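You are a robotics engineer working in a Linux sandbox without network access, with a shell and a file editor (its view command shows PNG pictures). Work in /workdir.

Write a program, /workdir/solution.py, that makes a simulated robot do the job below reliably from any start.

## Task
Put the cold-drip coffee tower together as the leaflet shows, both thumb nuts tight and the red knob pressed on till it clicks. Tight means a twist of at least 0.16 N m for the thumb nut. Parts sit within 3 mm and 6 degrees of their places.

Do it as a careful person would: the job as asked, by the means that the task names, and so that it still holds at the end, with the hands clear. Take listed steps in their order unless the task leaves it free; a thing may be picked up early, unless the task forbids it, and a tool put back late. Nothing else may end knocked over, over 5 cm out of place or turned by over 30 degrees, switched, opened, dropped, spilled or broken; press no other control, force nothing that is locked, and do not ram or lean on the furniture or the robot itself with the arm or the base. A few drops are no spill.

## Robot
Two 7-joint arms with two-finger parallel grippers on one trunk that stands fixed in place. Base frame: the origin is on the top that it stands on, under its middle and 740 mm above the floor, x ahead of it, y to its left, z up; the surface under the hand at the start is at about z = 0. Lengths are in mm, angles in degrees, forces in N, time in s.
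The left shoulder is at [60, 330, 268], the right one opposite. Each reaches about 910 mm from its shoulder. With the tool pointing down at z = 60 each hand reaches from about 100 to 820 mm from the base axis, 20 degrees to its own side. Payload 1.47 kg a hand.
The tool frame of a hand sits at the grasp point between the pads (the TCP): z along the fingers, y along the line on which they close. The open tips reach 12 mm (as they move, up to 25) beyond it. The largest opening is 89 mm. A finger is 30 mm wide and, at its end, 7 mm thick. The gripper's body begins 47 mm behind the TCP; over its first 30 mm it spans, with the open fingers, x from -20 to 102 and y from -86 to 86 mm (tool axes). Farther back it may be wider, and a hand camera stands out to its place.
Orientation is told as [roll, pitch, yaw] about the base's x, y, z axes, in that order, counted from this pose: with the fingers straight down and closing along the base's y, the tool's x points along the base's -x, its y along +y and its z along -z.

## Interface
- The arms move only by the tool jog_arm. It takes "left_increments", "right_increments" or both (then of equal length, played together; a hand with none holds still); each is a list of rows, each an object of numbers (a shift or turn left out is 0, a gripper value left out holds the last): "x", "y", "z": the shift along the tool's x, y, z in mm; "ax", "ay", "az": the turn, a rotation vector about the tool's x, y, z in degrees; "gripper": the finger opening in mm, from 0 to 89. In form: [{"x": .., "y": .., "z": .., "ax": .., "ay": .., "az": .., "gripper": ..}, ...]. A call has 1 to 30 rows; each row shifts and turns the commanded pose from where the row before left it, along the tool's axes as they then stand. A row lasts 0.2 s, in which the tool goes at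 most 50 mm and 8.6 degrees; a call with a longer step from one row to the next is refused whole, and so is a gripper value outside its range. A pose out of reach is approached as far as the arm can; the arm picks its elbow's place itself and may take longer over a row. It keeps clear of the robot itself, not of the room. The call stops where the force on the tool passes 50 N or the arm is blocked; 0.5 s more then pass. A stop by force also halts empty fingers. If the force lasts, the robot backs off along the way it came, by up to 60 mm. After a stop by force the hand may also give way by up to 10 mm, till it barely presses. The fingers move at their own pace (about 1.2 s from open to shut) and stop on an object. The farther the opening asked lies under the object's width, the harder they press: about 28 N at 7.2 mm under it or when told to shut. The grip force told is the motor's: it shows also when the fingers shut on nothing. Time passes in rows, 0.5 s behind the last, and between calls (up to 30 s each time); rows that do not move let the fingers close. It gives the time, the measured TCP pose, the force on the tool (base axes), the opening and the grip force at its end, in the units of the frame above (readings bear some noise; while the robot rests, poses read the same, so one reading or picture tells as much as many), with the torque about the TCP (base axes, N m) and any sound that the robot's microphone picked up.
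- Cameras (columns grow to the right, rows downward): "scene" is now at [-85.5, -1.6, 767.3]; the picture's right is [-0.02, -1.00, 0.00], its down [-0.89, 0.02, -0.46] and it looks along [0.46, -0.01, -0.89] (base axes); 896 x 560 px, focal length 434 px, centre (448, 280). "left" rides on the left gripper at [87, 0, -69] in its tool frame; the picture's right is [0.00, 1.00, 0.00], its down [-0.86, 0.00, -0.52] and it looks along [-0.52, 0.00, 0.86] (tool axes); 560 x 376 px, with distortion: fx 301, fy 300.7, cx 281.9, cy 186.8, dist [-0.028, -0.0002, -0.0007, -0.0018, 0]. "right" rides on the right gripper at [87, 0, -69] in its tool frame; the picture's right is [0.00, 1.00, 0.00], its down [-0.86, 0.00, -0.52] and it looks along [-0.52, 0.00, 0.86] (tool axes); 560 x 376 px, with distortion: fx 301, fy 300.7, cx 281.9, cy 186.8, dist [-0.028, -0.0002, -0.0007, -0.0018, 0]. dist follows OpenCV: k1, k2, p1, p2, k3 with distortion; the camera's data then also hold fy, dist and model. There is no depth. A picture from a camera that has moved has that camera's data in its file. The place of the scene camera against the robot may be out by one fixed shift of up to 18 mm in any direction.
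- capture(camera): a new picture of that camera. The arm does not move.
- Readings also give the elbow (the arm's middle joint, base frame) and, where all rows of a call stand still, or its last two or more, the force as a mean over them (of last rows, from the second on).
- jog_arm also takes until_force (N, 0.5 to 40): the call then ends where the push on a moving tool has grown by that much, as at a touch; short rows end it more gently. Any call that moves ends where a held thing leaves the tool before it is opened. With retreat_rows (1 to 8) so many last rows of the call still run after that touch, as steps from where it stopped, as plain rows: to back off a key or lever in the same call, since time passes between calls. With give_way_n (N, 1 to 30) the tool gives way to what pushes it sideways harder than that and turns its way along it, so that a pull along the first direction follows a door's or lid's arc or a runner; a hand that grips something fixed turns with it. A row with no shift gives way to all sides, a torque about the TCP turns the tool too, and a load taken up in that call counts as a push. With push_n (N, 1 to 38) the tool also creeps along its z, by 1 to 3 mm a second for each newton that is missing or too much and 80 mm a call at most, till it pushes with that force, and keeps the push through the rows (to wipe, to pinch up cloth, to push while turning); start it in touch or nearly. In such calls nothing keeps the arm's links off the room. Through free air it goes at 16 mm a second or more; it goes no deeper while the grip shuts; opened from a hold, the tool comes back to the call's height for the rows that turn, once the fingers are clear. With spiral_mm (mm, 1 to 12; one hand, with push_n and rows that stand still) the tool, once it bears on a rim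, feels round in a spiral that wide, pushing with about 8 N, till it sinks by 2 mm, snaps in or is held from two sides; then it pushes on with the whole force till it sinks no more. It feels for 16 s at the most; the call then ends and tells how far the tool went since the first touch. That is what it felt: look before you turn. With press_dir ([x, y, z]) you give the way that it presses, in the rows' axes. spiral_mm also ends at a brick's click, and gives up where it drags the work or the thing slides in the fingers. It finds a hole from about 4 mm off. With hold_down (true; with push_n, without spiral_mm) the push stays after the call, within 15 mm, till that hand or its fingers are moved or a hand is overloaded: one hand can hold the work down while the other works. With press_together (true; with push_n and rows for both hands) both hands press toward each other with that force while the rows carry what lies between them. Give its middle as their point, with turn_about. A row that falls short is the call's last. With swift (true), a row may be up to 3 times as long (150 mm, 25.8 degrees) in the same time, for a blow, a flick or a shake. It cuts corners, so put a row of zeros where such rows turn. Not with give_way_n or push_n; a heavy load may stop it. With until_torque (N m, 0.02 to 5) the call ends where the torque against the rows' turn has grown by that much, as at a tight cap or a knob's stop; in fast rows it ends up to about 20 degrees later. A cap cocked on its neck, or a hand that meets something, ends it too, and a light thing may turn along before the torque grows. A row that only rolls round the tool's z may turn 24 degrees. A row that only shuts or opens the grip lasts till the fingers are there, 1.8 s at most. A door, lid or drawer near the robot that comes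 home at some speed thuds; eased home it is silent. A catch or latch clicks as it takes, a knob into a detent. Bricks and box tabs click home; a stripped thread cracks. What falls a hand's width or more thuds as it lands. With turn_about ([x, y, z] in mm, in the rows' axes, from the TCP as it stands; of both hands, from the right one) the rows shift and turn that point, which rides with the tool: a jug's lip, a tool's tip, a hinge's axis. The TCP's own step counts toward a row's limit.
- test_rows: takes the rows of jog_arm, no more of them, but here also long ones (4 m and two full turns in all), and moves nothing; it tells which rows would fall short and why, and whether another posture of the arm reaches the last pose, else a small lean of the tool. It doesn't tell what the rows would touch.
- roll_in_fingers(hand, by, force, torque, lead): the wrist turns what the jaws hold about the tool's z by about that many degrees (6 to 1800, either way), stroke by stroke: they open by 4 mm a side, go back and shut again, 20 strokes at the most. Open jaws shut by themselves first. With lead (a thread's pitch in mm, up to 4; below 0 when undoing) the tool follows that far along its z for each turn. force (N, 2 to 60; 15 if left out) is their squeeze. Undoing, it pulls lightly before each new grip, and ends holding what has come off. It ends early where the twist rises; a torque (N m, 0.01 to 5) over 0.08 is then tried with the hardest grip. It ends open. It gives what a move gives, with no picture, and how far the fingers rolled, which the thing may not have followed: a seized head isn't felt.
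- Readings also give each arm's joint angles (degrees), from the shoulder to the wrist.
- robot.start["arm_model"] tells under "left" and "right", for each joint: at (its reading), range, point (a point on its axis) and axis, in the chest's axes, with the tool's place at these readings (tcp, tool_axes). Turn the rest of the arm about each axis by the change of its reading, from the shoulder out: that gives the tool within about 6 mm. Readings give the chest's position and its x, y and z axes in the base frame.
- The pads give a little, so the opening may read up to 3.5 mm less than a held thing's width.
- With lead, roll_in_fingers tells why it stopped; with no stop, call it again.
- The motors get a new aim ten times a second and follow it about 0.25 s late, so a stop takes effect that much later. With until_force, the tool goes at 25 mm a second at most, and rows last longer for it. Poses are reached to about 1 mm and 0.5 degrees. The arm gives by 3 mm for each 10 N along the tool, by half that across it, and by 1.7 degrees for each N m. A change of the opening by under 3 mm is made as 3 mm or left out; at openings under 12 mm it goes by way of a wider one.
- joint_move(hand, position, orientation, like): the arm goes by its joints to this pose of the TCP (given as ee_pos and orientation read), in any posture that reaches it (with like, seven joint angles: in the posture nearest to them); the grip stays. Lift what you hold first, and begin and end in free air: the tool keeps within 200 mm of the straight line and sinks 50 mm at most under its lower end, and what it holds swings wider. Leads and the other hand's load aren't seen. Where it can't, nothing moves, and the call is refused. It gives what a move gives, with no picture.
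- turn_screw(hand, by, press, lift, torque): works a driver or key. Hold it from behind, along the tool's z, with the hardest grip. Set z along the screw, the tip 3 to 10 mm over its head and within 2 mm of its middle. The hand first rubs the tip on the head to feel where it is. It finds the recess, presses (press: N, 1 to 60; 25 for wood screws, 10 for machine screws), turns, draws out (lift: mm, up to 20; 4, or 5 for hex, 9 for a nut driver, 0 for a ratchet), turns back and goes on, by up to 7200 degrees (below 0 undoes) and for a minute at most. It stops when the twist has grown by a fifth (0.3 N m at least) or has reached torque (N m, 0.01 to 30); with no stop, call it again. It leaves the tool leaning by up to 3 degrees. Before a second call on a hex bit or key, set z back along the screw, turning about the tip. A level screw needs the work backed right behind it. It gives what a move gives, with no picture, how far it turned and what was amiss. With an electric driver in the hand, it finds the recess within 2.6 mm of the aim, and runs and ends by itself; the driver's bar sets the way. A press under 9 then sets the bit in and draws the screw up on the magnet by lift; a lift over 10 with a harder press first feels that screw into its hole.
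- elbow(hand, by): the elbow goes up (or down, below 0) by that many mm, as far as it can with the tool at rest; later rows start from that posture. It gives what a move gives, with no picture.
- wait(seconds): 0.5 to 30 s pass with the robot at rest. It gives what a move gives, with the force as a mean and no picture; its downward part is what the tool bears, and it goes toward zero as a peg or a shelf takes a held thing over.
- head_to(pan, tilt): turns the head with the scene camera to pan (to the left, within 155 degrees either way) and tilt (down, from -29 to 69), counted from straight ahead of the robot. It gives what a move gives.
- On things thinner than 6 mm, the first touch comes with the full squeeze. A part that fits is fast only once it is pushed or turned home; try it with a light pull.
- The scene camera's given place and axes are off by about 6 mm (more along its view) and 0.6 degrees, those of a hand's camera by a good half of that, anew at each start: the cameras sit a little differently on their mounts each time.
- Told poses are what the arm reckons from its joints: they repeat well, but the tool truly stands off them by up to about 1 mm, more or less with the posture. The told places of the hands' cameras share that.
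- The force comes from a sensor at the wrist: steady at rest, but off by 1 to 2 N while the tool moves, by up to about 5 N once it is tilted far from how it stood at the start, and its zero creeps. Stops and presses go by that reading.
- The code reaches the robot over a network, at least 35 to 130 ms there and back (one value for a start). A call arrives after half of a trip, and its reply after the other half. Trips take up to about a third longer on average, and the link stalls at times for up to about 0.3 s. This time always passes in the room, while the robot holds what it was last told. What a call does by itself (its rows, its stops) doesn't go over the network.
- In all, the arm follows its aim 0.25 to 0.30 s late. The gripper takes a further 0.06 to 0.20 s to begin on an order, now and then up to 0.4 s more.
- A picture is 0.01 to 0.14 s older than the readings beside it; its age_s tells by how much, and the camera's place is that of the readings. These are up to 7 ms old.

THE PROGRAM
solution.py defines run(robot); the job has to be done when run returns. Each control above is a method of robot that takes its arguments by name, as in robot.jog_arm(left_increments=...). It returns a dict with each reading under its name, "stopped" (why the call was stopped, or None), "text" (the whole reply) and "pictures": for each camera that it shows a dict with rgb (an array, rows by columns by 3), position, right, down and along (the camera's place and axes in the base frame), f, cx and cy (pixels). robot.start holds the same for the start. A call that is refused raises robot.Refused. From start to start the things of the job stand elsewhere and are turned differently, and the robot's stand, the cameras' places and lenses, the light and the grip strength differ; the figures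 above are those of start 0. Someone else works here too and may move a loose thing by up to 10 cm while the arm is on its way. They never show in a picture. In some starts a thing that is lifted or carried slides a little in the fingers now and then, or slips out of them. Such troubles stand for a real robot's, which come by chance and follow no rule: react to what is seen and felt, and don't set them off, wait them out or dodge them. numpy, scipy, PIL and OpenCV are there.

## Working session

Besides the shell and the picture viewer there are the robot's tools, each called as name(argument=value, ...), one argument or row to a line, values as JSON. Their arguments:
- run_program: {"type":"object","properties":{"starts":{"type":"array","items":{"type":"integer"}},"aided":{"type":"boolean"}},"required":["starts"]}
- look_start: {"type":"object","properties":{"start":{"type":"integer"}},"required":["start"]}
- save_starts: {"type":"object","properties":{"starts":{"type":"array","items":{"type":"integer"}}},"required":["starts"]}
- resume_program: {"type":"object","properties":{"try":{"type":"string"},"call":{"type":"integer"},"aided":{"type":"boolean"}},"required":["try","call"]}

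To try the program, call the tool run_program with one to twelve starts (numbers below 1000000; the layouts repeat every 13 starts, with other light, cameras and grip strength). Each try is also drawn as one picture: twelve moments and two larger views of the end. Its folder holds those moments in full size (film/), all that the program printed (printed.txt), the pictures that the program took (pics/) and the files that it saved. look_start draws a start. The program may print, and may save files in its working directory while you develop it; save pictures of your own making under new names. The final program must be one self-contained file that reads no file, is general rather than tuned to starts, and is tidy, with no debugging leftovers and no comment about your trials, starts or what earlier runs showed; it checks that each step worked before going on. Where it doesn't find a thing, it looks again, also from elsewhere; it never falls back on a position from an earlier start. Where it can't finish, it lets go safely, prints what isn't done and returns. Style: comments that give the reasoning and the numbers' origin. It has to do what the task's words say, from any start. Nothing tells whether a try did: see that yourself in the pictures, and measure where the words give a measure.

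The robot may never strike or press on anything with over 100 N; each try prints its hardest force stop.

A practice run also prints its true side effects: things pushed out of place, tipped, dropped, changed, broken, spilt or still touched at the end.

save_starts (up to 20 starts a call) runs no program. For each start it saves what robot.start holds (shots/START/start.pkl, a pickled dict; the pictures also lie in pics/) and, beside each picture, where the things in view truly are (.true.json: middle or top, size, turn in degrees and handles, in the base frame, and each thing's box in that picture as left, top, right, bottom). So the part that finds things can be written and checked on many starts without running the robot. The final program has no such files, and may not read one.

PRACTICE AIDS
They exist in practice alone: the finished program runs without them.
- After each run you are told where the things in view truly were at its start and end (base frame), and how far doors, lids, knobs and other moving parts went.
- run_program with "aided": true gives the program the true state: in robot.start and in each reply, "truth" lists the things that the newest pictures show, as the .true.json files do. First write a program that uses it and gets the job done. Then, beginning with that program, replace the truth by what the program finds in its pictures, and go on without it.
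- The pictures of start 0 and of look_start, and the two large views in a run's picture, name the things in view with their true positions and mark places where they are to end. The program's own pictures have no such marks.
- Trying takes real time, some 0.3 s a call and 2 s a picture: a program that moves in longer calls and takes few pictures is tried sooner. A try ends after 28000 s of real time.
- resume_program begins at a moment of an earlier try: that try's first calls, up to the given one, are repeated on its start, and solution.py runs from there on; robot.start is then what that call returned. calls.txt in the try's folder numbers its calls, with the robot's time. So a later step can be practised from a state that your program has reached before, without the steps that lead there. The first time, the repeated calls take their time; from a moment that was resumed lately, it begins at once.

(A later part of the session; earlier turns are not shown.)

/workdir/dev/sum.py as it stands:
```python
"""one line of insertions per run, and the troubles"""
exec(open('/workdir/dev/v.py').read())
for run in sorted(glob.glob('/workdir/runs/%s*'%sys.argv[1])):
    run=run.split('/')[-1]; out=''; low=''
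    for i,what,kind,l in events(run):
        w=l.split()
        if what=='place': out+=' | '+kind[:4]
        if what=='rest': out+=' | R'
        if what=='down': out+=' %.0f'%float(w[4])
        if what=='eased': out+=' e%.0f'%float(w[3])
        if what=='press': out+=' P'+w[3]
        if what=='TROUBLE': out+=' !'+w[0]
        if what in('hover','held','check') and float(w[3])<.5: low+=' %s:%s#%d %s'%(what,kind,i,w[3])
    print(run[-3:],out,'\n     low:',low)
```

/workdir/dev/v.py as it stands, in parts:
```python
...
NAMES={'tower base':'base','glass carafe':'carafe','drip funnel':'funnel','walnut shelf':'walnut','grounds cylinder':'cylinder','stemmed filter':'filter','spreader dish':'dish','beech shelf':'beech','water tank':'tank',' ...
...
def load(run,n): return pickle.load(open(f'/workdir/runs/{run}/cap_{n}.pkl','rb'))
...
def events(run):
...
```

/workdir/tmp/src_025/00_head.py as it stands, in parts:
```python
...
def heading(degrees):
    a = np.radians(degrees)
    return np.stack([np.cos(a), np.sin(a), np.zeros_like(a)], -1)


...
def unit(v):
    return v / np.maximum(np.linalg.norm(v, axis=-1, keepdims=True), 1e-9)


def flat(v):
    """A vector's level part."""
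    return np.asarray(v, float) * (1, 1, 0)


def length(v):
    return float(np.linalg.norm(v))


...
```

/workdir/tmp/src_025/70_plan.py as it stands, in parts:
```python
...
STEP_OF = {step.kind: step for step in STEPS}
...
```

```bash
cd /workdir; grep -n -A14 "plan lid" runs/025_start253/log.txt | cut -c1-220; grep -n -A14 "plan dish" runs/025_start253/log.txt | cut -c1-220; cat tmp/w.py; cat src/40_arm.py
```

```text
217:1108 #94 plan lid right [-30.   0.  56. 350.  76.] 8.60 False
218-1122 #96 hover 0.68 [ 188.88 -350.94   -0.26] -0.00
219-1131 #97 held 0.73 [ 2.85 -0.62 31.14] -29.98 56.00
220-1134 #97 rest [340. 150.   0.] [-29.98   0.    56.    20.    76.  ] 8.84 -29.98
221-1147 #98 in hand [0.93 0.82 0.11 0.8 ] [-0.01  0.24  0.1 ] [ 0.03 -0.12  0.  ]
222-1154 #98 down True -0.34 [352.3 154.4  28.3] [-0.9 -0.8  1.3]
223-1155 #98 put down [339.87 150.25   0.  ] 0.16
224-1158 #98 STEP 11 0
225:1158 #98 plan lid left [  0.   0.  56. 330.  76.] 9.53 True
226-1173 #100 hover 0.97 [343.57 151.44  -0.14] -159.90
227-1182 #101 held 0.61 [-0.71  0.13 28.93] 0.02 55.20
228-1185 #101 place [  0.   0.  56. 300.  68.] 7.71
229-1193 #102 in hand [0.85 0.72 0.07 0.69] [ 0.04  0.   -0.04] [-0.03  0.06  0.  ]
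230-1193 #102 tower 0.95 [325.9  -55.96   0.01] 90.61
231-1198 #103 in hand [0.84 0.72 0.13 0.68] [-0.   -0.02 -0.01] [-0.03  0.02  0.  ]
232-1198 #103 tower 0.95 [325.91 -56.05   0.01] 90.62
233-1198 #103 onto 0.77 [-0.42  1.96  0.01]
234-1201 #103   line 0 [-0.02 -0.22 -0.01] 0.00
235-1207 #103 down True 0.01 [326.  -54.1 286.5] [-0.3  0.4  0.7]
236-1213 #104 tower 0.95 [325.88 -55.82   0.01] 90.48
237-1213 #104 check 0.88 [  2.09   0.1  257.42] 1.01
238-1213 #104 STEP 12 0
239-1213 #104 plan knob right [  0.   0.  20. 310.  40.] 4.32 True
107:540 #53 plan dish right [  0.   0.  46. 150.  66.] 8.27 True
108-557 #55 hover 0.63 [478.67 -40.91  -0.04] -0.00
109-569 #56 held 0.47 [-0.47 -0.14 29.98] -0.04 45.60
110-575 #56 place [ 0.  0. 46. 50. 58.] 7.76
111-581 #57 in hand [0.92 0.79 0.1  0.75] [-0.06 -0.05 -0.07] [ 0.04  0.05 -0.  ]
112-581 #57 tower 0.67 [323.33 -56.49   0.02] 90.27
113-588 #58 in hand [0.95 0.83 0.13 0.79] [ 0.04 -0.01 -0.07] [ 0.03  0.04 -0.  ]
114-588 #58 tower 0.64 [323.2  -56.65   0.04] 90.15
115-588 #58 onto 0.82 [ 0.71 -0.69 -0.01]
116-592 #58   line 0 [-0.23  0.04  0.52] 0.00
117-597 #58 down True -0.12 [324.6 -57.4 180. ] [-0.2 -0.4  1.2]
118-603 #59 tower 0.63 [323.34 -56.64   0.06] 90.22
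119-603 #59 check 0.88 [ -1.17  -0.97 149.45] 0.17
120-603 #59 STEP 6 0
121-603 #59 plan beech left [  0.   -20.    58.   272.55  62.  ] -3.21 True
import re,sys
run,a,b=sys.argv[1],int(sys.argv[2]),int(sys.argv[3])
import glob
for n,l in enumerate(open(glob.glob(f'/workdir/runs/{run}*/wire.txt')[0]),1):
    if not a<=n<=b: continue
    h='right' if 'right' in l.split('->')[0] else 'left'
    g=lambda k:(re.search(h+'_'+k+r': (\[[^\]]*\]|\S+)',l) or [0,''])[1]
    head=re.sub(r"'position'.*|'press_dir': \[[^\]]*\]|_increments|[{}']",'',l.split('->')[0])[:48]
    print(n,head,(re.search(r't: (\S+)',l) or [0,''])[1],g('ee_pos'),g('orientation'),g('grip_width'),g('force'),(re.search(r'stopped.{0,70}',l) or [''])[0][20:],(re.search(r'heard.*',l) or [''])[0])


# ---------------------------------------------------------------- arms

class Link:
    """The robot, the newest of each of its readings, and the sounds it has heard."""

    def __init__(self, robot):
        self.robot, self.now, self.sounds = robot, dict(robot.start), []

    def __call__(self, control, **arguments):
        try:
            reply = getattr(self.robot, control)(**arguments)
        except self.robot.Refused as refusal:
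            raise Refusal(f"{control} was refused: {refusal}") from None
        self.now.update(reply)
        if reply.get("heard"):
            self.sounds.append(str(reply["heard"]))
        return reply


class Arm:
    """One arm: its kinematics, its moves, its camera and what it holds."""

    def __init__(self, link, side):
        self.link, self.side = link, side
        model, chest = link.now["arm_model"][side], np.array(link.now["chest position"])
        chest_axes = np.array(link.now["chest axes"])
        self.rest = np.array(model["at"])
        self.limits = np.array(model["range"]) + (4, -4)
        self.pivots = np.array(model["point"]) @ chest_axes + chest
        self.axles = unit(np.array(model["axis"]) @ chest_axes)
        self.rest_p = np.array(model["tcp"]) @ chest_axes + chest
        self.rest_R = Rotation.from_matrix((np.array(model["tool_axes"]) @ chest_axes).T).as_matrix()
        self.shoulder = flat(self.pivots[0])
        (p, R), picture = self.pose, link.now["pictures"][side]
        self.camera = (picture["position"] - p) @ R, np.array([picture[k] for k in ("right", "down", "along")]) @ R
        self.mount = np.zeros(7)  # the camera's mount error, see View.correct
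        self.held = None  # the held thing, in the tool's frame
        self.grasp = None  # how it was gripped
        self.lost = None  # the last thing that slipped out, as it hung in the fingers
        self.set_home(self.raised(0))
        self.aim = self.pose  # rows add to the commanded pose, so it is tracked here

    def reading(self, name):
        return np.array(self.link.now[f"{self.side}_{name}"], float)

    @property
    def pose(self):
        angles = self.reading("orientation")
        return self.reading("ee_pos"), Rotation.from_euler("xyz", angles, degrees=True).as_matrix() @ DOWN

    @property
    def opening(self):
        return float(self.reading("grip_width"))

    @property
    def is_parked(self):
        return length(self.pose[0] - self.chain(self.home)[0]) < 10

    def chain(self, joints):
        """The tool's pose and each joint's point and axis at these angles."""
        R, shift = np.eye(3), np.zeros(3)
        points, axles = np.zeros((7, 3)), np.zeros((7, 3))
        for k, change in enumerate(joints - self.rest):
            points[k], axles[k] = R @ self.pivots[k] + shift, R @ self.axles[k]
            R = R @ turn(self.axles[k] * change)
            shift = points[k] - R @ self.pivots[k]
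        return R @ self.rest_p + shift, R @ self.rest_R, points, axles

    def polar(self, p, R):
        """Bearing and distance from the shoulder, and the hand's turn against that bearing."""
        out = flat(p) - self.shoulder
        return bearing(out), length(out), wrap(camera_side(R) - bearing(out))

    def solve(self, p, R):
        """Joint angles for a pose with the elbow straight up, or None. Past 150 degrees of wrist turn
        the arm would leave that posture by itself; far behind the shoulder it has no room to turn back."""
        around, _, twist = self.polar(p, R)
        if abs(twist) > 150 or abs(around) > 115:
            return None
        side = np.sign(self.shoulder[1])
        joints = np.array([-side * around, 0, 0, 90, 0, 90, side * twist])
        for _ in range(30):
            at, axes, points, axles = self.chain(joints)
            # 200 mm count as much as a radian; the last row holds the third joint at zero.
            miss = np.r_[(p - at) / 200, np.radians(turn_vector(R @ axes.T)), -0.01 * np.radians(joints[2])]
            if length(miss[:6]) < 0.0005:
                return joints
            slope = np.vstack([np.cross(axles, at - points).T / 200, axles.T, 0.01 * np.eye(7)[2]])
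            step = np.degrees(np.linalg.solve(slope.T @ slope + 1e-6 * np.eye(7), slope.T @ miss))
            joints = np.clip(joints + step * min(1, 25 / np.abs(step).max()), *self.limits.T)
        return None

    def raised(self, around):
        """The posture with the hand drawn in high over everything, at that bearing."""
        return self.solve(self.shoulder + 230 * heading(around) + 540 * UP, tool_axes(around))

    def balls(self, joints):
        """Centres and radii of balls that cover the arm from the upper arm to the wrist."""
        points = self.chain(joints)[2]
        links = [np.linspace(points[a], points[b], n) for a, b, n in ((1, 3, 6), (3, 5, 8), (5, 6, 3))]
        return np.vstack(links), np.r_[np.full(14, 62.0), 62, 58, 45]

    def set_home(self, joints):
        """Notes the posture in which it parks, and balls that cover it there, with hand and column."""
        centres, radii = self.balls(joints)
        ends = [self.chain(joints)[0] + 60 * UP, self.shoulder + 100 * UP, self.shoulder + 180 * UP]
        self.home, self.parked = joints, (np.vstack([centres, ends]), np.r_[radii, 105, 62, 62])

    def body(self):
        """The arm and its hand as they stand, as things that hide others."""
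        (p, R), points = self.pose, self.chain(self.reading("joint angles"))[2]
        parts = [Thing("hand", p, R=R, solids=[Solid("black", -170, 30, 20, half=(75, 70), at=(25, 0))])]
        for a, b in zip(points[[1, 3, 5]], points[[3, 5, 6]]):
            along = Rotation.align_vectors([b - a], [UP])[0].as_matrix()
            parts.append(Thing("link", a, R=along, solids=[Solid("white", -60, length(b - a) + 60, 70)]))
        return parts

    def order(self, control, **arguments):
        """Sends a move and tells whether it was stopped. The pads give by up to
        3.5 mm; if the fingers end closer than that, the held part is gone."""
        stopped = bool(self.link(control, **arguments)["stopped"])
        if self.held and self.opening < self.grasp.width - 3.5:
            self.lost, self.held, self.aim = self.held.carried_by(*self.pose), None, self.pose
            raise Trouble(f"the {self.lost.kind} slipped out of the fingers")
        return stopped

    def jog(self, rows, **options):
        options[f"{self.side}_increments"] = rows
        return self.order("jog_arm", **{name: value for name, value in options.items() if value is not None})

    def move(self, poses, step=40.0, touch=None, rest=1):
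        """Goes through the poses in straight lines, `step` mm a row. With `touch`
        it stops at that many newtons. Tells whether it was stopped."""
        way = [self.aim]
        for p, R in poses:
            p0, R0 = way[-1]
            swing = turn_vector(R0.T @ R)
            n = int(max(length(p - p0) / step, length(swing) / 8)) + 1
            way += [(p0 + (p - p0) * k / n, R0 @ turn(swing * k / n)) for k in range(1, n + 1)]
        way += [way[-1]] * rest
        while len(way) > 1:
            leg, way = way[:31], way[30:]
            rows = [dict(zip(("x", "y", "z", "ax", "ay", "az"), np.r_[(b - a) @ A, turn_vector(A.T @ B)].tolist()))
                    for (a, A), (b, B) in zip(leg, leg[1:])]
            if self.jog(rows, until_force=touch):
                # A stop leaves the commanded pose on the line, where the tool has got to.
                here = self.pose[0]
                line = [(a + (b - a) * share, A) for (a, A), (b, _) in zip(leg, leg[1:]) for share in np.linspace(0, 1, 41)]
                self.aim = min(line, key=lambda pose: length(pose[0] - here))
                return True
            self.aim = leg[-1]
        return False

    def go(self, poses, step=40.0, touch=None):
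        """A move through free air, which must end where it was sent."""
        p, R = poses[-1]
        for _ in range(3):
            if self.move(poses, step, touch):
                raise Trouble(f"the {self.side} hand met something on its way")
            if length(self.pose[0] - p) < 2.0 and length(turn_vector(self.pose[1].T @ R)) < 0.8:
                return
            # A press leaves the commanded pose deeper than the tracked one; free air shows by how much.
            self.aim, poses = self.pose, [(p, R)]
        raise Trouble(f"the {self.side} hand fell short")

    def shift(self, by, step=40.0, touch=None):
        return self.move([(self.aim[0] + by, self.aim[1])], step, touch)

    def swing(self, joints):
        """Goes by the joints, all evenly, so the elbow stays up; rows would let it
        sag sideways. Legs of 50 degrees keep the tool near the straight line."""
        start = self.reading("joint angles")
        legs = int(np.abs(joints - start)[:4].max() / 50) + 1
        for like in np.linspace(start, joints, legs + 1)[1:]:
            p, R = self.chain(like)[:2]
            angles = Rotation.from_matrix(R @ DOWN).as_euler("xyz", degrees=True)
            try:
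                stopped = self.order("joint_move", hand=self.side, position=p.tolist(),
                                     orientation=angles.tolist(), like=like.tolist())
            except Refusal:
                # The robot's own planner found no way; rows can follow the one that was checked here.
                note("refused", self.reading("joint angles"), like)
                self.go([self.chain(joints)[:2] for joints in np.linspace(self.reading("joint angles"), like, 12)[1:]])
                continue
            self.aim = self.pose if stopped else (p, R)
            if stopped:
                raise Trouble(f"the {self.side} hand was stopped on its way")

    def press(self, force, rows=1, **yielding):
        """Pushes straight down with that force, giving way or feeling round as asked."""
        self.jog([{}] * rows, push_n=force, press_dir=(-UP @ self.pose[1]).tolist(), **yielding)
        self.aim = self.pose

    def roll(self, by, sink=0.0, step=24.0, torque=None):
        """Turns the tool about its z, going `sink` mm along it. With `torque` it stops
        at that many N m. Tells whether it was stopped."""
        n = int(abs(by) / step) + 1
        stopped = self.jog([{"az": by / n, "z": sink / n}] * n, until_torque=torque)
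        self.aim = self.pose
        return stopped

    def grip(self, opening):
        self.jog([{"gripper": float(np.clip(opening, 0, 89))}])

    def let_go(self, opening):
        """Opens the hand, and gives what it held at the place where it is now."""
        part, self.held = self.held.carried_by(*self.pose), None
        self.grip(opening)
        return part

    def skin(self, opening=None):
        """Points on the hand and on what it holds, in the tool's frame."""
        own = hand_points(round(self.opening if opening is None else opening))
        return np.vstack([own, self.held.rims()]) if self.held else own

    def look(self, near):
        """A picture from the hand's camera, once the arm has come to rest."""
        self.order("wait", seconds=0.5)
        picture, (p, R) = self.link("capture", camera=self.side)["pictures"][self.side], self.pose
        # The camera's told place wanders by 1 mm against the tool's; a held part must not.
        right, down, along = self.camera[1] @ R.T
        picture = dict(picture, position=p + R @ self.camera[0], right=right, down=down, along=along)
        view = View(picture, [fingers(p, R, self.opening)] + near)
        view.correct(self.mount)
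        return view
```

```bash
cd /workdir; cat src/50_cell.py; sed -n 1,80p src/70_plan.py
```

```text
# ---------------------------------------------------------------- getting about

TOUCH = 4.0  # N; the wrist's reading wanders by 1 to 2 N on the move


class Cell:
    """What is known of the table, and clear ways for the hands over it."""

    def __init__(self, robot):
        self.link = Link(robot)
        self.arms = [Arm(self.link, side) for side in ("left", "right")]
        self.fixed = [Thing("mast", (0, 0, 0))] + [Thing("column", arm.shoulder) for arm in self.arms]
        self.loose = []  # all that stands about on the table
        self.tower = []  # the base and the parts on it
        self.unseen = []  # room to keep out of while a fallen part may stick up there
        self.fallen = {}  # by kind, where parts were last known that may lie in any way now
        self.table = self.room = None  # outlines, as rows of (normal, offset)

    @property
    def base(self):
        return self.tower[0]

    def things(self, *but):
        return [t for t in self.fixed + self.loose + self.tower if t not in but]

    def move_tower(self, base):
        """Notes a new place of the base, flat on the table; the parts on it go with it."""
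        riders = [part.seen_from(self.base.p, self.base.R) for part in self.tower]
        for part, rider in zip(self.tower, riders):
            moved = rider.carried_by(flat(base.p), turn_z(base.yaw))
            part.p, part.R = moved.p, moved.R

    def other(self, arm):
        return self.arms[1 - self.arms.index(arm)]

    def gap(self, arm, joints, skin, but=()):
        """The least distance of arm, hand and load from anything, up to 30 mm."""
        if joints is None:
            return -np.inf
        p, R = arm.chain(joints)[:2]
        skin = p + skin @ R.T
        centres, radii = arm.balls(joints)
        gap = 30.0 if skin[:, 2].min() > 1.5 else 0.0
        for thing in self.things(*but) + self.unseen:
            if length(flat(thing.p - p)) < thing.radius + 260:
                gap = min(gap, thing.distance(skin).min())
            if thing.height + thing.p[2] > 100 and thing.kind != "column":
                gap = min(gap, (thing.distance(centres, exact=100) - radii).min())
        if self.room is not None:
            gap = min(gap, depth_in(self.room, skin[::7]).min(), (depth_in(self.room, centres) - radii).min())
        # The other arm is parked while this one moves; the robot refuses to come within 100 mm of it.
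        theirs, sizes = self.other(arm).parked
        mine, own = np.vstack([centres, skin[::40]]), np.r_[radii, np.zeros(len(skin[::40]))]
        gap = min(gap, (np.linalg.norm(mine[:, None] - theirs, axis=2) - own[:, None] - sizes).min() - 100)
        return float(gap)

    def way_gap(self, arm, poses, skin, but=(), least=-np.inf):
        """The least gap along a row of poses; it gives up once that is under `least`."""
        gap = np.inf
        for p, R in poses:
            gap = min(gap, self.gap(arm, arm.solve(p, R), skin, but))
            if gap < least or gap == -np.inf:
                break
        return gap

    def climb(self, arm, p, R, margin):
        """Clear poses from this one upward, drawn in or out where straight up isn't clear."""
        skin, poses = arm.skin(), [(p, R)]
        margin = min(margin, self.way_gap(arm, poses, skin) - 1)
        out = unit(flat(p) - arm.shoulder)
        while p[2] < 520:
            steps = (p + 25 * UP + aside * out for aside in (0, -20, 20, -40))
            p = next((q for q in steps if self.way_gap(arm, [(q, R)], skin) > margin), None)
            if p is None:
                break
            poses.append((p, R))
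        return poses

    def can_swing(self, arm, start, end, margin):
        """Whether the even turn of all joints from one posture to another is clear."""
        if start is None or end is None:
            return False
        # So many degrees of each joint move the hand by about 25 mm; a narrow margin needs finer steps.
        strides = np.array((2.5, 2.5, 4, 3.5, 8, 8, 12)) * max(margin, 6) / 20
        skin, way = arm.skin(), np.linspace(start, end, int((np.abs(end - start) / strides).max()) + 2)
        # The ends and every eighth posture first: most ways that fail do so there.
        way = np.vstack([end] + [way[k::8] for k in (0, 4, 2, 6, 1, 3, 5, 7)])
        return all(self.gap(arm, joints, skin) > margin for joints in way)

    def follow(self, arm, poses):
        """Goes along a climb, up or down; within 12 mm of anything it feels its way."""
        if self.way_gap(arm, poses, arm.skin(), least=12) < 12:
            arm.go(poses, step=5, touch=2 * TOUCH)
        else:
            arm.go(poses)

    def travel(self, arm, p, R):
        """Takes the hand to a pose: up, across by the joints and down, as low as is clear."""
        self.park(self.other(arm))
        # The valve in its holder, 114 mm, is the tallest part that might stand there unseen.
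        lowest = 130 - min((arm.skin() @ axes.T)[:, 2].min() for axes in (R, arm.aim[1]))
        side = np.sign(arm.shoulder[1])
        for margin in (20, 10, 3):
            up, down = self.climb(arm, *arm.aim, margin), self.climb(arm, p, R, margin)
            tops = [[k for k, (q, _) in enumerate(way) if q[2] >= min(lowest, way[-1][0][2])][::2] for way in (up, down)]
            # Where room is short, it goes as high over the things as it can.
            heights = sorted(itertools.product(*tops), key=sum, reverse=margin < 20)
            for around, (i, j) in itertools.product((None, -35 * side), heights):
                stops = [arm.solve(*up[i]) if i else arm.reading("joint angles"), arm.solve(*down[j])]
                if around is not None:
                    # A detour by a point in front of the shoulder, where the elbow has most room.
                    front = arm.shoulder + 330 * heading(around) + max(up[i][0][2], down[j][0][2], 380) * UP
                    stops.insert(1, arm.solve(front, tool_axes(around)))
                if all(self.can_swing(arm, a, b, margin) for a, b in zip(stops, stops[1:])):
                    if i:
                        self.follow(arm, up[:i + 1])
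                    for joints in stops[1:]:
                        arm.swing(joints)
                    if j:
                        self.follow(arm, down[j::-1])
                    return
        raise Refusal(f"the {arm.side} hand has no clear way")

    def park(self, arm):
        if not arm.is_parked:
            self.travel(arm, *arm.chain(arm.home)[:2])

    def choose_homes(self):
        """Each arm parks as far round to its own side as there is room."""
        for arm in self.arms:
            for around in (50, 25):
                home = arm.raised(around * np.sign(arm.shoulder[1]))
                if self.gap(arm, home, hand_points(89)) > 20:
                    arm.set_home(home)
                    arm.swing(home)
                    break


def depth_in(outline, pts):
    """How far points lie inside a convex outline."""
    return -(pts[..., :2] @ outline[:, :2].T + outline[:, 2]).max(-1)


# ---------------------------------------------------------------- choosing grasps

# One step of the leaflet. The part is lined up on `onto`, `x` mm along it. Its
# foot ends `seat` mm over the table, and the close fit begins `entry` mm above
# that. It is gripped across `width`, with the fingertips `tips` mm over its foot.
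Step = collections.namedtuple("Step", "kind onto seat entry width tips x", defaults=[0.0])
STEPS = [
    Step("carafe", "base", 16.0, 6.5, 45, 52.5),
    Step("funnel", "carafe", 71.0, 7.0, 48, 7.5),
    Step("walnut", "base", 118.0, 77.5, 58, 2.5),
    Step("cylinder", "walnut", 98.0, 30.0, 42, 43.0),
    Step("filter", "cylinder", 102.0, 54.0, 6, 58.0),
    Step("dish", "filter", 150.0, 24.0, 46, 7.0),
    Step("beech", "base", 196.0, 21.0, 58, 2.5),
    Step("nut", "base", 211.5, 5.5, 24, 5.0, -POST_X),
    Step("nut", "base", 211.5, 5.5, 24, 5.0, POST_X),
    Step("tank", "beech", 186.0, 20.0, 56, 52.0),
    Step("valve", "tank", 178.0, 31.0, 8, 88.0),
    Step("lid", "valve", 257.5, 29.0, 56, 7.5),
    # The valve's pin is too thin to go by; the lid's hole holds it to 0.7 mm.
    Step("knob", "lid", 277.5, 8.5, 20, 4.0),
]
STEP_OF = {step.kind: step for step in STEPS}
# Where a toppled part is gripped: the height along its axis, and its width there.
WAISTS = {"carafe": (16, 58), "funnel": (12, 48), "cylinder": (31, 52), "filter": (22, 6), "dish": (10.5, 46),
          "nut": (9, 24), "tank": (42, 56), "valve": (56, 8), "lid": (10.5, 56), "knob": (7, 20)}
# A way to hold a part: the fingers lean by `tilt`, the hand is `shift` mm off the
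# middle toward its camera, which is on the side of that bearing.
Grasp = collections.namedtuple("Grasp", "score arm tilt shift width camera opening")
# Low over the table the hand tilts from where its camera meets the top to where its wrist does.
TILTS = (-40, 62)


def grasp_pose(thing, grasp):
    """Where the tool must be to hold a thing. Tilted, a corner of the 31 mm wide fingers hangs lower."""
    R, corner = tool_axes(grasp.camera, grasp.tilt), 15.5 * abs(np.sin(np.radians(grasp.tilt)))
    if thing.is_toppled:
        tips = thing.world((0, 0, WAISTS[thing.kind][0])) + grasp.shift * heading(grasp.camera)
        tips[2] = max(tips[2] - 8, max(thing.rims()[:, 2].min(), 0) + 2 + corner)
        if thing.lean > 135:
            # Only that low corner gets at a flat part, so it comes onto the axis.
            tips += 15.5 * np.sign(grasp.tilt) * flat(R[:, 0])
    else:
        leaning, height = righting(thing.R[:, 2]).T, max(STEP_OF[thing.kind].tips, 2.5 + corner)
        R, tips = leaning @ R, thing.p + leaning @ (grasp.shift * heading(grasp.camera) + height * UP)
    return tips - tip_reach(grasp.width) * R[:, 2], R


def upright_tilt(held):
    """The tilt of the tool at which a thing, given in the tool's frame, is upright."""
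    return float(np.degrees(np.arctan2(held.R[0, 2], -held.R[2, 2])))


def rest_pose(held, spot, grasp):
    """Where the tool must be to lower a held thing on a spot, with the fingers clear of the table."""
    R = tool_axes(grasp.camera, grasp.tilt)
    part = held.carried_by(np.zeros(3), R)
    tips = hand_points(round(grasp.width))
    lowest = min(part.rims()[:, 2].min(), (tips[tips[:, 2] > 0] @ R[2]).min() - 2 + spot[2])
    return spot - flat(part.middle) - lowest * UP, R


def way_out(kind, p, R):
    """From a grasp straight up, out of any socket, then back along the fingers."""
    lifted = p + (36 if kind == "valve" else 8) * UP
    return [(p, R)] + [(lifted - back * R[:, 2], R) for back in (0, 25, 50, 75)]


class Planner(Survey):
    """Chooses the hand, the side to grip from, and where to set a part down."""

    def __init__(self, robot):
        super().__init__(robot)
        self.tried = collections.Counter()  # grasps begun, by part, arm and tilt
        self.wanted = None  # the loose part that a hand last went for

    def seat_of(self, step):
        """The part where it belongs, on the axis of what takes it."""
```

```bash
cd /workdir; sed -n 80,240p src/70_plan.py; cat dev/hook.py; cat dev/strip.py
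```

```text
        """The part where it belongs, on the axis of what takes it."""
        onto = next(t for t in self.tower if t.kind == step.onto)
        return Thing(step.kind, flat(onto.world((step.x, 0, onto.height))) + step.seat * UP, R=self.base.R)

    def over_tower(self, part):
        """How far a part must rise to pass above the whole tower."""
        return max(t.p[2] + t.height for t in self.tower) + 18 - part.rims()[:, 2].min()

    def is_on_tower(self, part):
        return part.middle[2] > 22 and self.base.distance(flat(part.middle)[None] + 10 * UP)[0] < 5

    def way_to(self, thing, grasp):
        """The poses from a grasp of a thing into the open; in the tower the only way is up."""
        p, R = grasp_pose(thing, grasp)
        if not self.is_on_tower(thing) or thing.is_toppled:
            return way_out(thing.kind, p, R)
        return [(p + rise * UP, R) for rise in (0, 8, *np.linspace(16, max(self.over_tower(thing), 40), 8))]

    def best_grasp(self, grasps, way_of, close, but=(), least=1.5):
        """The grasp with the most room along its way. The `close` things are bound to
        be near the fingers; they only must not be touched."""
        ways = [way_of(grasp) for grasp in grasps]
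        costs = []
        for grasp, way in zip(grasps, ways):
            _, distance, twist = grasp.arm.polar(*way[0])
            # In mm of room: a wound wrist, a stretched arm and tight fingers cost a little.
            costs.append(abs(twist) / 90 + abs(distance - 420) / 200 + (20 + grasp.width - grasp.opening) / 4)
        best = grasps[0]._replace(score=-np.inf)
        for k in np.argsort(costs):
            # Past 10 mm more room is no gain.
            needed = max(best.score + costs[k], least)
            if needed >= 10:
                break
            arm, skin = grasps[k].arm, hand_points(grasps[k].opening)
            gap = min(self.way_gap(arm, ways[k], skin, [*close, *but], needed), 10)
            if gap > needed and self.way_gap(arm, ways[k][:3], skin, but) > min(least, 0.5):
                best = grasps[k]._replace(score=gap - costs[k])
        return best

    def best_side(self, thing, arm, tilt, shift, spares=(20, 10, 4), but=(), least=1.5):
        """The best side from which to hold a thing where it is."""
        width = WAISTS[thing.kind][1] if thing.is_toppled else STEP_OF[thing.kind].width
        if not thing.is_round:
            sides = bearing(righting(thing.R[:, 2]) @ thing.R[:, 0]) + np.array([0, 180])
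        elif thing.is_toppled and thing.lean < 170:
            # Where room is short, the shutting fingers may turn it a little.
            sides = bearing(thing.R[:, 2]) + np.array([0, 180] if least else [0, 180, 20, 200, -20, 160])
        else:
            sides = np.arange(0, 360, 5.0 if self.is_on_tower(thing) else 10.0)
        under = [t for t in self.tower[1:] if t.p[2] + t.height < thing.p[2] + STEP_OF[thing.kind].tips + 12]
        grasps = [Grasp(0, arm, tilt, shift, width, camera, width + spare) for camera in sides for spare in spares]
        if thing.is_toppled:
            # Of the two sides, the one from which the hand has less far to tilt to stand it up.
            needs = [abs(upright_tilt(thing.seen_from(*grasp_pose(thing, grasp))) - np.mean(TILTS)) for grasp in grasps]
            grasps = [grasp for grasp, need in zip(grasps, needs) if need < min(needs) + 20]
        return self.best_grasp(grasps, lambda grasp: self.way_to(thing, grasp), [thing, *under], but, least)

    def side_for_seat(self, seat, grasp):
        return self.best_side(seat, grasp.arm, grasp.tilt, grasp.shift, spares=(12,))

    def plan(self, thing, seat=None, but=(), least=1.5):
        """The best grasp of a thing, and whether it can go from there straight into
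        its seat; None if no hand can get at it."""
        options = []
        # In a tight corner a round part may sit at the pads' edge.
        shifts = (0, 20, -20, 40, -40) if not thing.is_round else (0,) if least else (0, 10, -10)
        for tilt in (62, 52, 42, -40, 30, -30, 15, -15, 0) if thing.is_toppled else (0, 15, -15, 30, -30, 42, -42):
            for arm, shift in itertools.product(self.arms, shifts):
                # A grasp that was tried twice in vain gives way to others.
                cost = abs(tilt) / 8 + abs(shift) / 10 + 8 * (self.tried[thing.kind, arm, tilt] // 2)
                pick = self.best_side(thing, arm, tilt, shift, but=but, least=least)
                if not np.isfinite(pick.score):
                    continue
                if thing.is_toppled:
                    # What counts most is how nearly upright it can be set down.
                    need = upright_tilt(thing.seen_from(*grasp_pose(thing, pick)))
                    options.append((pick.score - cost - abs(need - np.clip(need, *TILTS)) / 2, pick, False))
                    continue
                # Tilted far, the camera looks nearly level and can't judge how far off the seat is.
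                if seat and (abs(tilt) <= 15 or thing.kind == "valve"):
                    place = self.side_for_seat(seat, pick)
                    options.append((min(pick.score, place.score + 4) - cost, pick, True))
                # Setting a part down on the way is worth as much as 6 mm of room; the valve can't stand.
                if thing.kind != "valve":
                    options.append((pick.score - cost - 6, pick, False))
            options = [option for option in options if np.isfinite(option[0])]
            if options and not thing.is_toppled and tilt <= 0 and max(o[0] for o in options) > 4 - abs(tilt) / 4:
                break
        return max(options, key=first)[1:] if options else None

    def in_the_way(self, thing):
        """A part that stands on a shelf or over its edge."""
        for other in self.loose:
            if other.kind in STEP_OF and other.is_round and other.kind != "valve" and not thing.is_round:
                if thing.distance(flat(other.middle)[None] + thing.middle[2] * UP)[0] < other.radius + 2:
                    return other
        return None

    def blocker(self, thing):
        """The nearest part without which a hand could get at a thing."""
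        others = [t for t in self.loose if t.kind in STEP_OF and t.kind != "valve" and t is not thing]
        for other in sorted(others, key=lambda t: length(t.p - thing.p))[:3]:
            if self.plan(thing, but=[other]) and self.plan(other):
                return other
        return None

    def shove_way(self, thing, along, grasp):
        """The way of the shut fingers: from 5 mm behind a part, low down, up as from a grasp; then 75 mm along."""
        R, skin = tool_axes(grasp.camera, grasp.tilt), hand_points(0)
        p = flat(thing.middle - tip_reach(0) * R[:, 2]) + (max(thing.rims()[:, 2].min(), 0) + 3 - (skin @ R[2]).min()) * UP
        skin = skin[::3] @ R.T
        while thing.distance(p + skin).min() < 5:
            p = p - 3 * along
        return way_out(thing.kind, p, R) + [(p + mm * along, R) for mm in (25, 50, 75)]

    def plan_shove(self, thing):
        """The arm and the way by which a part is pushed clearest of all else, without pushing anything with it."""
        rims, options = thing.rims(), []
        inside = min(depth_in(self.table, thing.middle), 100)
        for along in heading(np.arange(0, 360, 20.0)):
            room = [min(t.distance(rims + mm * along, exact=70).min() for t in self.things(thing)) for mm in range(0, 71, 10)]
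            if min(room) > min(room[0], 5) - 2 and depth_in(self.table, thing.middle + 70 * along) > inside:
                options.append((room[-1], along))
        for _, along in sorted(options, key=first, reverse=True):
            for tilt in (0, 25, -25, 45):
                grasps = [Grasp(0, arm, tilt, 0, 0, camera, 0) for arm in self.arms for camera in range(0, 360, 20)]
                best = self.best_grasp(grasps, functools.partial(self.shove_way, thing, along), [thing])
                if np.isfinite(best.score):
                    return best.arm, self.shove_way(thing, along, best)
        raise Trouble(f"no hand can get at the {thing.kind}")

    def free_spots(self, kind):
        """Places on the table with room for a part, the best first."""
        spots = np.array([(x, y, 0.0) for x in range(160, 600, 30) for y in range(-420, 421, 30)])
        spots = spots[depth_in(self.table, spots) > 120]
        room = np.min([t.distance(spots + z * UP, exact=300) for t in self.things() for z in (5, 60, 150)], axis=0)
        room -= Thing(kind, (0, 0, 0)).radius
        # 70 mm round it let the open hand in from any side; the middle suits both arms.
        worth = np.minimum(room, 70) - np.linalg.norm(spots - (330, 0, 0), axis=1) / 12
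        return [spots[k] for k in np.argsort(-worth)[:60] if room[k] > 15]

    def plan_rest(self, arm, seat=None):
        """Where and how to set the held part down: upright, so that it can go from there into its
        seat, and the valve in its holder. If the hand can't tilt so far, a part from its side
        is laid in the open as it was, and one from its head is tipped over as far as can be."""
        held, need, spots = arm.held, upright_tilt(arm.held), self.free_spots(arm.held.kind)
        sockets = [holder.world(SOCKET) for holder in self.loose if holder.kind == "holder"]
        options = []
        if TILTS[0] - 12 < need < TILTS[1] + 12:
            options += [(spot, need) for spot in (sockets if held.kind == "valve" else spots[:30])]
        if held.kind != "valve" and abs(need - np.clip(need, *TILTS)) < 12 or abs(wrap(need - arm.grasp.tilt)) > 135:
            options += [(spot, share * np.clip(need, *TILTS)) for share in (1, 0.85) for spot in spots[:30]]
        options += [(spot, arm.grasp.tilt) for spot in spots]
        for choosy, (spot, tilt) in itertools.product((seat and held.kind != "valve", False), options):
            grasps = [arm.grasp._replace(tilt=float(tilt), camera=camera, opening=arm.grasp.width + 20)
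                      for camera in range(0, 360, 10)]
            down = self.best_grasp(grasps, lambda grasp: way_out(held.kind, *rest_pose(held, spot, grasp)), [])
            if down.score > 0 and (not choosy or (self.plan(Thing(held.kind, spot, down.camera), seat) or (None, False))[1]):
                return spot, down
        raise Trouble(f"there is no room to set the {held.kind} down")


# ======== dev hooks
import sys, pickle, traceback, time, copy, base64
np.set_printoptions(precision=2, suppress=True, linewidth=200)
NAMES={'tower base':'base','glass carafe':'carafe','drip funnel':'funnel','walnut shelf':'walnut','grounds cylinder':'cylinder','stemmed filter':'filter','spreader dish':'dish','beech shelf':'beech','water tank':'tank','drip valve':'valve','tank lid':'lid','thumb nut':'nut','valve knob':'knob','draining holder':'holder','leaflet':'leaflet'}
JOB=[]; LOG=[]; LOOKS=[]; CALLS=[0]; START=[]; RESUME=None
pk=lambda ts:[(t.kind,t.p,t.R) for t in ts]
def save_state(name):
    j=JOB[0]
    pickle.dump(dict(start=START[0],now={k:v for k,v in j.link.now.items() if k not in('pictures','truth')},calls=CALLS[0],loose=pk(j.loose),tower=pk(j.tower),done=j.done,fallen={k:v and pk([v])[0] for k,v in j.fallen.items()},scene=j.scene_mount,table=j.table,room=j.room,
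        arms=[dict(mount=a.mount,home=a.home,aim=a.aim,lost=pk([a.lost])[0] if a.lost else None,held=pk([a.held])[0] if a.held else None,grasp=a.grasp._replace(arm=None)._asdict() if a.grasp else None) for a in j.arms]),open(f'state_{name}_call{CALLS[0]}.pkl','wb'))
def load_state(s,robot):
    class F: start=s['start']
    j=Job(F); j.link.robot=robot; j.link.now.update(s['now']); T=lambda x:Thing(x[0],x[1],R=x[2]) if x else None
    j.loose,j.tower=[T(x) for x in s['loose']],[T(x) for x in s['tower']]; j.done,j.scene_mount,j.table,j.room=s['done'],s['scene'],s['table'],s['room']
    for a,d in zip(j.arms,s['arms']):
        a.mount,a.aim,a.lost,a.held=d['mount'],d['aim'],T(d['lost']),T(d['held']); a.set_home(d['home'])
        a.grasp=Grasp(**{k:d['grasp'].get(k,0) for k in Grasp._fields})._replace(arm=a) if d['grasp'] else None
    j.fallen={k:T(v) for k,v in s.get('fallen',{}).items()}; j.fallen.update({a.lost.kind:a.lost for a in j.arms if a.lost})
    for a in j.arms: a.lost=None
    CALLS[0]=s['calls']; START[:]=[s['start']]
    return j
def note(*a):
    j=JOB[0]
    if a[0]=='STEP': save_state('%02d'%a[1]+('t%d'%a[2] if a[2] else ''))
    LOG[0].write('%.0f #%d '%(j.link.now['t'],len(LOOKS)-1)+' '.join(('%.2f'%x if isinstance(x,float) else str(np.array(x,float)) if isinstance(x,tuple) else str(x)) for x in a).replace('\n',' | ')+'\n'); LOG[0].flush()
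_call=Link.__call__
def _logged(self,control,**kw):
    r=_call(self,control,**kw); CALLS[0]+=1
    LOG[1].write('%s %s -> %s\n'%(control,{k:(len(v) if k.endswith('increments') else v) for k,v in kw.items()},r.get('text','').replace('\n',' | ')[:2000]))
    if control=='capture':
        j=JOB[0]; c=kw['camera']; pic=dict(r['pictures'][c]); name='look_%03d'%len(LOOKS); LOOKS.append(name)
        cv2.imwrite(name+'.png',pic.pop('rgb')[:,:,::-1])
        arm=[a for a in j.arms if a.side==c]
        pickle.dump(dict(pic=pic,camera=c,state={k:v for k,v in self.now.items() if k not in('pictures','truth')},truth=r.get('truth'),loose=pk(j.loose),tower=pk(j.tower),scene=j.scene_mount.copy(),
            mount=arm[0].mount.copy() if arm else None,cam=arm[0].camera if arm else None,held=pk([arm[0].held])[0] if arm and arm[0].held else None),open(name+'.pkl','wb'))
    return r
Link.__call__=_logged
_init=Job.__init__
def _i(self,robot):
    JOB.append(self); s=dict(robot.start); s.pop('truth',None)
    s['pictures']={c:{k:v for k,v in p.items() if k!='rgb'} for c,p in s['pictures'].items()}; START.append(s)
    _init(self,robot)
Job.__init__=_i
_run=run
def main(robot):
    if RESUME: j=load_state(pickle.loads(base64.b64decode(RESUME)),robot); j.build(); j.stand_clear(); print('done',j.done)
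    else: _run(robot)
def run(robot):
    LOG.extend([open('log.txt','w'),open('wire.txt','w')]); t0=time.process_time()
    try: main(robot)
    except Exception:
        LOG[0].write(traceback.format_exc()); print(traceback.format_exc()[-300:])
    note('END cpu',time.process_time()-t0)
    for f in LOG: f.close()
"""stdin -> stdout without the practice notes; complains about what is left unused"""
import ast,sys
src=sys.stdin.read(); lines=src.split('\n')
drop={k for n in ast.walk(ast.parse(src)) if isinstance(n,ast.Expr) and isinstance(n.value,ast.Call) and getattr(n.value.func,'id','')=='note' for k in range(n.lineno-1,n.end_lineno)}
src='\n'.join(l for k,l in enumerate(lines) if k not in drop)
for a,b in [('        touched = arm.shift(','        arm.shift('),('            before = onto.p\n',''),
            ('found = fit_near(part, spread + (0 if part.is_round else 1,), [self.look(arm)]','fit_near(part, spread + (0 if part.is_round else 1,), [self.look(arm)]')]:
    if a not in src: print('strip: no',a,file=sys.stderr)
    src=src.replace(a,b)
tree=ast.parse(src)
for f in ast.walk(tree):
    if isinstance(f,ast.FunctionDef):
        names=[n for n in ast.walk(f) if isinstance(n,ast.Name)]
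        for v in ({n.id for n in names if isinstance(n.ctx,ast.Store)}|{a.arg for a in f.args.args})-{n.id for n in names if isinstance(n.ctx,ast.Load)}-{'_','self'}:
            print('unused',f.name,v,file=sys.stderr)
used={n.id for n in ast.walk(tree) if isinstance(n,ast.Name) and isinstance(n.ctx,ast.Load)}|{n.attr for n in ast.walk(tree) if isinstance(n,ast.Attribute) and isinstance(n.ctx,ast.Load)}
for f in ast.walk(tree):
    if isinstance(f,(ast.FunctionDef,ast.ClassDef)) and f.name not in used and not f.name.startswith('__') and f.name!='run': print('never called',f.name,file=sys.stderr)
    if isinstance(f,ast.Attribute) and isinstance(f.ctx,ast.Store) and f.attr not in used: print('never read',f.attr,file=sys.stderr)
sys.stdout.write(src)
```

```bash
cd /workdir; cat > tmp/t11.py <<'E'
exec(open('/workdir/dev/v.py').read())
D={}
for r in sorted(glob.glob('/workdir/runs/02[0-5]*')):
    run=r.split('/')[-1]; onto=None
    for i,ev,kind,l in events(run):
        if ev=='place': onto=None
        if ev=='onto': onto=np.array(l.split('[')[1].split(']')[0].split(),float)
        if ev!='check' or i<0 or onto is None: continue
        d=pickle.load(open(r+'/look_%03d.pkl'%i,'rb')); k=d['tower'][-1][0]
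        if k=='nut' or not d['truth'] or d['camera']=='scene': continue
        T={NAMES.get(t['name']):np.array(t['centre']) for t in d['truth']}
        on=STEP_OF[k].onto
        if k not in T or 'base' not in T or on not in T: continue
        off=flat(T[k]-T['base']); so=flat(T[on]-T['base'])
        if length(off)>3.5: continue
        D.setdefault(k,[]).append(np.r_[off[:2],so[:2],onto[:2]])
for k,v in D.items():
    v=np.array(v); off,so,m=v[:,:2].ravel(),v[:,2:4].ravel(),v[:,4:].ravel()
    print('%-9s n=%d'%(k,len(v)),'rms part %.2f support %.2f measured %.2f max %.1f'%(np.sqrt((off**2).mean()),np.sqrt((so**2).mean()),np.sqrt((m**2).mean()),np.linalg.norm(v[:,4:],axis=1).max()),
      'support~measured %.2f'%(so@m/(m@m)),'part~measured %.2f'%(off@m/(m@m)),'part~support %.2f'%(off@so/(so@so)), 'mean measured',v[:,4:].mean(0))
E
timeout 550 python3 tmp/t11.py
```

```text
funnel    n=33 rms part 1.02 support 0.75 measured 0.61 max 2.1 support~measured 0.57 part~measured 0.36 part~support 1.00 mean measured [-0.12 -0.22]
cylinder  n=33 rms part 0.89 support 0.62 measured 0.45 max 1.2 support~measured -0.26 part~measured 0.17 part~support 0.88 mean measured [ 0.23 -0.14]
filter    n=32 rms part 1.02 support 0.89 measured 0.74 max 2.1 support~measured 0.57 part~measured 0.37 part~support 0.90 mean measured [-0.15  0.1 ]
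dish      n=32 rms part 1.30 support 1.26 measured 0.99 max 5.0 support~measured 0.40 part~measured 0.35 part~support 0.94 mean measured [ 0.22 -0.25]
tank      n=31 rms part 0.81 support 0.61 measured 0.74 max 2.5 support~measured 0.34 part~measured 0.60 part~support 0.87 mean measured [0.5  0.27]
valve     n=31 rms part 1.02 support 0.83 measured 0.90 max 2.7 support~measured 0.55 part~measured 0.59 part~support 1.05 mean measured [0.24 0.05]
lid       n=31 rms part 1.20 support 1.05 measured 0.90 max 2.8 support~measured -0.11 part~measured -0.05 part~support 1.04 mean measured [-0.35  0.11]
knob      n=31 rms part 1.20 support 1.19 measured 1.08 max 3.2 support~measured 0.69 part~measured 0.69 part~support 0.92 mean measured [0.51 0.44]
```

```bash
cd /workdir; python3 dev/sum.py 02[2-5] | grep -v "low:" | cut -c1-260
```

```text
221  | cara 4 e-0 | funn -0 !315 | waln 1 | cyli 27 e-0 | R -0 | filt -0 | dish -0 | beec 1 | nut 4 e-0 | nut 4 e1 | tank 1 | valv 0 | lid -0 | knob -0 P18 
223  | cara 4 e0 | funn -1 | waln 77 77 1 | cyli 28 e-0 | filt -0 | dish -0 | R 1 | beec 1 | nut 1 | nut 4 e-1 | tank 18 e0 | valv -0 | R -0 | lid -0 | knob -0 P18 P28 
224  | cara 0 | funn -1 | waln 1 | cyli 27 e-1 !431 | R -1 !685 | filt -0 | dish 0 | beec !844 !994 !1081 !1309 !1382 !1461 
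225  !229 | R -0 | cara 7 e7 7 6 7 e6 7 7 7 e7 7 6 !530 | R -0 | cara 7 e7 6 6 9 e9 9 10 10 e10 9 10 10 e9 9 9 !960 | R 2 | cara 7 e7 7 7 9 e9 9 2 9 e9 9 3 !1201 !1370 !1524 
226  | R 0 | cara 4 e-1 | R -1 | funn -1 | waln 0 | cyli 27 e-1 !589 !830 | filt -0 | dish -0 | beec 1 | nut 3 e-0 | R -0 | nut 0 | tank 18 e-0 | valv -0 | lid 0 | knob -0 P18 P28 
227  !149 | cara 4 e-0 | funn -0 | waln 77 1 !420 | cyli 27 e-1 | filt -0 | dish -0 | beec 1 | nut 0 | nut 0 | tank 0 | valv -0 | R -1 | lid 0 | knob -0 P18 P28 
228  | cara 5 e0 | funn -1 !299 | waln 1 | cyli 29 e-0 | filt 0 | dish 0 | beec 1 | nut 3 e0 | nut 5 1 | tank 18 e0 | valv 0 | lid 0 | knob -0 P18 P28 
235  | cara 3 e-1 | funn -1 | waln 1 | cyli 27 e-1 | R -0 | filt -0 !535 | dish -0 | beec 1 | nut 1 | R 0 | nut 1 | tank 17 e-0 | valv 0 | lid 0 | R 0 | knob -0 P18 
224  | beec 0 | nut 0 !1328 | nut 0 | tank 1 | valv -0 | lid -0 | knob -1 P18 P28 
225  | cara 0 !331 | funn -0 | R 1 | waln 1 | cyli 27 e-1 | filt !663 !785 | R !928 !977 !1103 !1585 
227  | cara 3 e-1 | funn -0 | waln 77 1 | cyli 27 e-1 | filt -0 | dish 0 | beec 1 | nut 4 e-0 | nut 0 | tank 0 | valv -0 | R -1 | lid 0 | knob -0 P18 P28 
244  !230 | cara 4 e-0 | funn -1 !513 | R 1 !661 | waln 1 | cyli 26 e-1 | R -0 | filt -0 | dish -0 | R 0 | beec 0 | nut 3 e0 | nut 3 e0 | tank 0 | valv -0 | lid 0 | knob -0 P18 P28 
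245  | R 1 !298 | R 1 | cara 5 e0 | funn -1 | waln 1 | R 0 | cyli -0 | filt 0 | R 0 | dish -0 | beec 1 | nut 1 | nut 1 | tank 1 | valv -0 | lid 0 | knob -0 P18 P28 
246  | R -0 | cara 4 e0 | R -1 | funn -0 | waln 1 | cyli 27 e-1 | filt 0 | dish -0 | beec 1 | nut 5 1 | nut 1 | tank 1 | valv -0 | lid !1252 | lid -0 | R -0 | knob -0 P18 
247  | cara 4 e-0 | funn -1 | waln 76 1 | cyli 27 e-1 | R -0 | filt -0 | dish 0 | beec 1 | nut 5 1 | nut 0 | tank 1 | valv 0 | lid 0 | knob -1 P18 
248  | cara 4 e-1 | funn -1 | waln 1 | cyli -1 | filt -0 | dish -0 | beec 1 | nut 3 e0 | R 0 | nut 1 | tank 0 | valv -0 | lid -0 | R -0 | knob -0 P18 P28 
249  !181 | R 0 | cara 3 e-0 | funn -1 | waln 76 77 0 | cyli 28 e-1 | filt 0 | dish -0 | R 0 | beec 1 !884 | R 0 | R -3 | nut 4 e0 | nut 4 e0 | tank 0 | valv 1 | R -0 | lid -0 | knob -0 P18 
225  | cara 0 | funn -1 | R 0 | waln !485 | waln 1 | cyli 25 e-1 | filt -0 | dish 0 | R 0 | beec 1 | nut 1 | R -1 | nut 1 | tank 18 e0 | valv 0 | lid 0 | knob -0 P18 P28 
250  | cara -0 | funn -1 | waln 1 | cyli 26 e-1 | R -0 | filt -0 | dish -0 | beec 1 | nut 1 !862 | nut 0 | tank 0 | valv -0 | lid 0 | knob 0 P18 
251  | cara 4 e-0 | funn -1 | R 0 !451 | waln 1 | cyli 27 e-0 | filt -0 | dish 0 | R 0 | beec 20 1 | nut 1 | R -0 | nut 0 | tank 0 | valv -0 | lid 5 e4 -5 | knob -1 P18 
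252  | R -0 | cara 3 e-0 | R -0 | funn -1 | waln 1 | cyli 26 e-0 | filt -0 !747 !873 !1035 | dish 0 | beec 1 | nut 0 | R !1509 | R -2 | nut 1 | tank 0 !1983 | valv 2 !2173 | lid 0 | knob -0 P18 
253  | cara 4 e-0 | funn -1 | waln 1 | cyli 27 e-0 | filt 0 | dish -0 | beec 1 | nut 5 0 | nut 3 e1 | tank 0 | valv -0 | R -0 | lid 0 | knob -0 P18 P28 
254  | cara 5 e-0 | funn -0 | waln 76 1 | cyli 28 e-0 | filt 0 | dish -0 | beec 1 | nut 1 | nut 0 | tank 0 | valv -0 | lid 0 | knob -0 P18 P28 
255  | cara 3 e-0 | funn -0 | R 1 | waln 76 1 | cyli 27 e-0 | filt -0 | dish 0 | beec 1 | nut 1 | nut 1 | tank 0 | valv -0 | lid -0 | knob -0 P18 
256  | cara 0 | funn -0 | waln 1 !410 | cyli 27 e-0 | R 0 | filt -0 | dish -0 | beec 1 | nut 1 | nut 4 e-0 | R 0 | tank 18 e0 | valv -0 | lid 5 e0 | knob -0 P18 
```

```bash
cd /workdir; cat > tmp/t12.py <<'E'
exec(open('/workdir/dev/v.py').read())
D={}
vec=lambda l,k=1:np.array(l.split('[')[k].split(']')[0].split(),float)
for r in sorted(glob.glob('/workdir/runs/02[0-5]*')):
    run=r.split('/')[-1]; last=None
    for i,ev,kind,l in events(run):
        if ev=='plan': side=l.split()[4]
        if ev=='place': cam=vec(l)[3]; tilt=vec(l)[0]; last=None; n=0
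        if ev=='down': last=vec(l); n+=1
        if ev=='eased' and last is not None and abs(float(l.split()[3]))<1.5 and n==1:
            d=vec(l)-last; out=unit(flat(last-(60,330 if side=='left' else -330,0)))
            D.setdefault(kind,[]).append([d@heading(cam),d@heading(cam+90),d@out,heading(cam)@out,tilt])
for k,v in D.items():
    v=np.array(v); print(k,len(v),'along, across, outward, cam.out, tilt',v.mean(0),'sd',v.std(0)); 
    if k in('carafe','nut'): print(v[np.argsort(v[:,3])].T)
E
sed -i 's/last=None$/last=None; n=0/' tmp/t12.py; timeout 550 python3 tmp/t12.py
```

```text
carafe 23 along, across, outward, cam.out, tilt [-0.35 -0.   -0.43  0.75 -2.61] sd [0.75 0.39 0.72 0.32 8.45]
[[  0.36   0.26  -0.43  -0.05   0.82  -0.07  -0.57  -1.58   0.32  -1.11   0.16  -0.06  -1.27  -0.96   0.58  -1.32  -0.04   0.84  -1.32  -1.14  -0.94   0.46  -1.09]
 [ -0.02   0.15   1.06  -0.09  -0.06   0.27  -1.02   0.04   0.01   0.13  -0.65  -0.5    0.19   0.26  -0.01   0.28  -0.14  -0.14  -0.28   0.38   0.03  -0.2    0.29]
 [  0.05   0.2   -1.13   0.07   0.22  -0.28  -1.16  -1.1    0.3   -1.09   0.34   0.06  -1.28  -0.99   0.58  -1.34  -0.01   0.81  -1.34  -1.17  -0.94   0.45  -1.08]
 [  0.21   0.21   0.22   0.23   0.33   0.39   0.41   0.67   0.94   0.94   0.96   0.97   0.97   0.97   0.99   0.99   0.99   0.99   0.99   1.     1.     1.     1.  ]
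 [  0.     0.     0.     0.   -30.     0.   -30.     0.     0.     0.     0.     0.     0.     0.     0.     0.     0.     0.     0.     0.     0.     0.     0.  ]]
cylinder 27 along, across, outward, cam.out, tilt [-1.43 -0.09 -1.44  0.96 -3.33] sd [0.82 0.46 0.83 0.13 7.45]
nut 19 along, across, outward, cam.out, tilt [-0.43 -0.   -0.43  1.   -3.95] sd [0.39 0.16 0.39 0.   6.61]
[[ -0.23  -0.33  -0.16  -0.01  -0.55  -1.25  -0.55  -0.86  -0.56  -0.37  -0.63   0.19   0.05  -1.15  -0.71  -0.35   0.17  -0.35  -0.57]
 [  0.33  -0.24  -0.11   0.14  -0.19  -0.22   0.15   0.01   0.05   0.25  -0.1   -0.12  -0.09   0.18  -0.     0.07  -0.25   0.07  -0.  ]
 [ -0.22  -0.34  -0.17  -0.01  -0.54  -1.26  -0.54  -0.86  -0.56  -0.38  -0.63   0.18   0.05  -1.15  -0.71  -0.35   0.17  -0.35  -0.57]
 [  1.     1.     1.     1.     1.     1.     1.     1.     1.     1.     1.     1.     1.     1.     1.     1.     1.     1.     1.  ]
 [-15.     0.   -15.     0.     0.   -15.     0.     0.     0.     0.     0.     0.     0.   -15.     0.     0.     0.   -15.     0.  ]]
tank 7 along, across, outward, cam.out, tilt [-0.26  0.19 -0.25  1.    0.  ] sd [0.22 0.12 0.22 0.   0.  ]
lid 1 along, across, outward, cam.out, tilt [ -2.94   0.5   -2.97   1.   -15.  ] sd [0. 0. 0. 0. 0.]
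```

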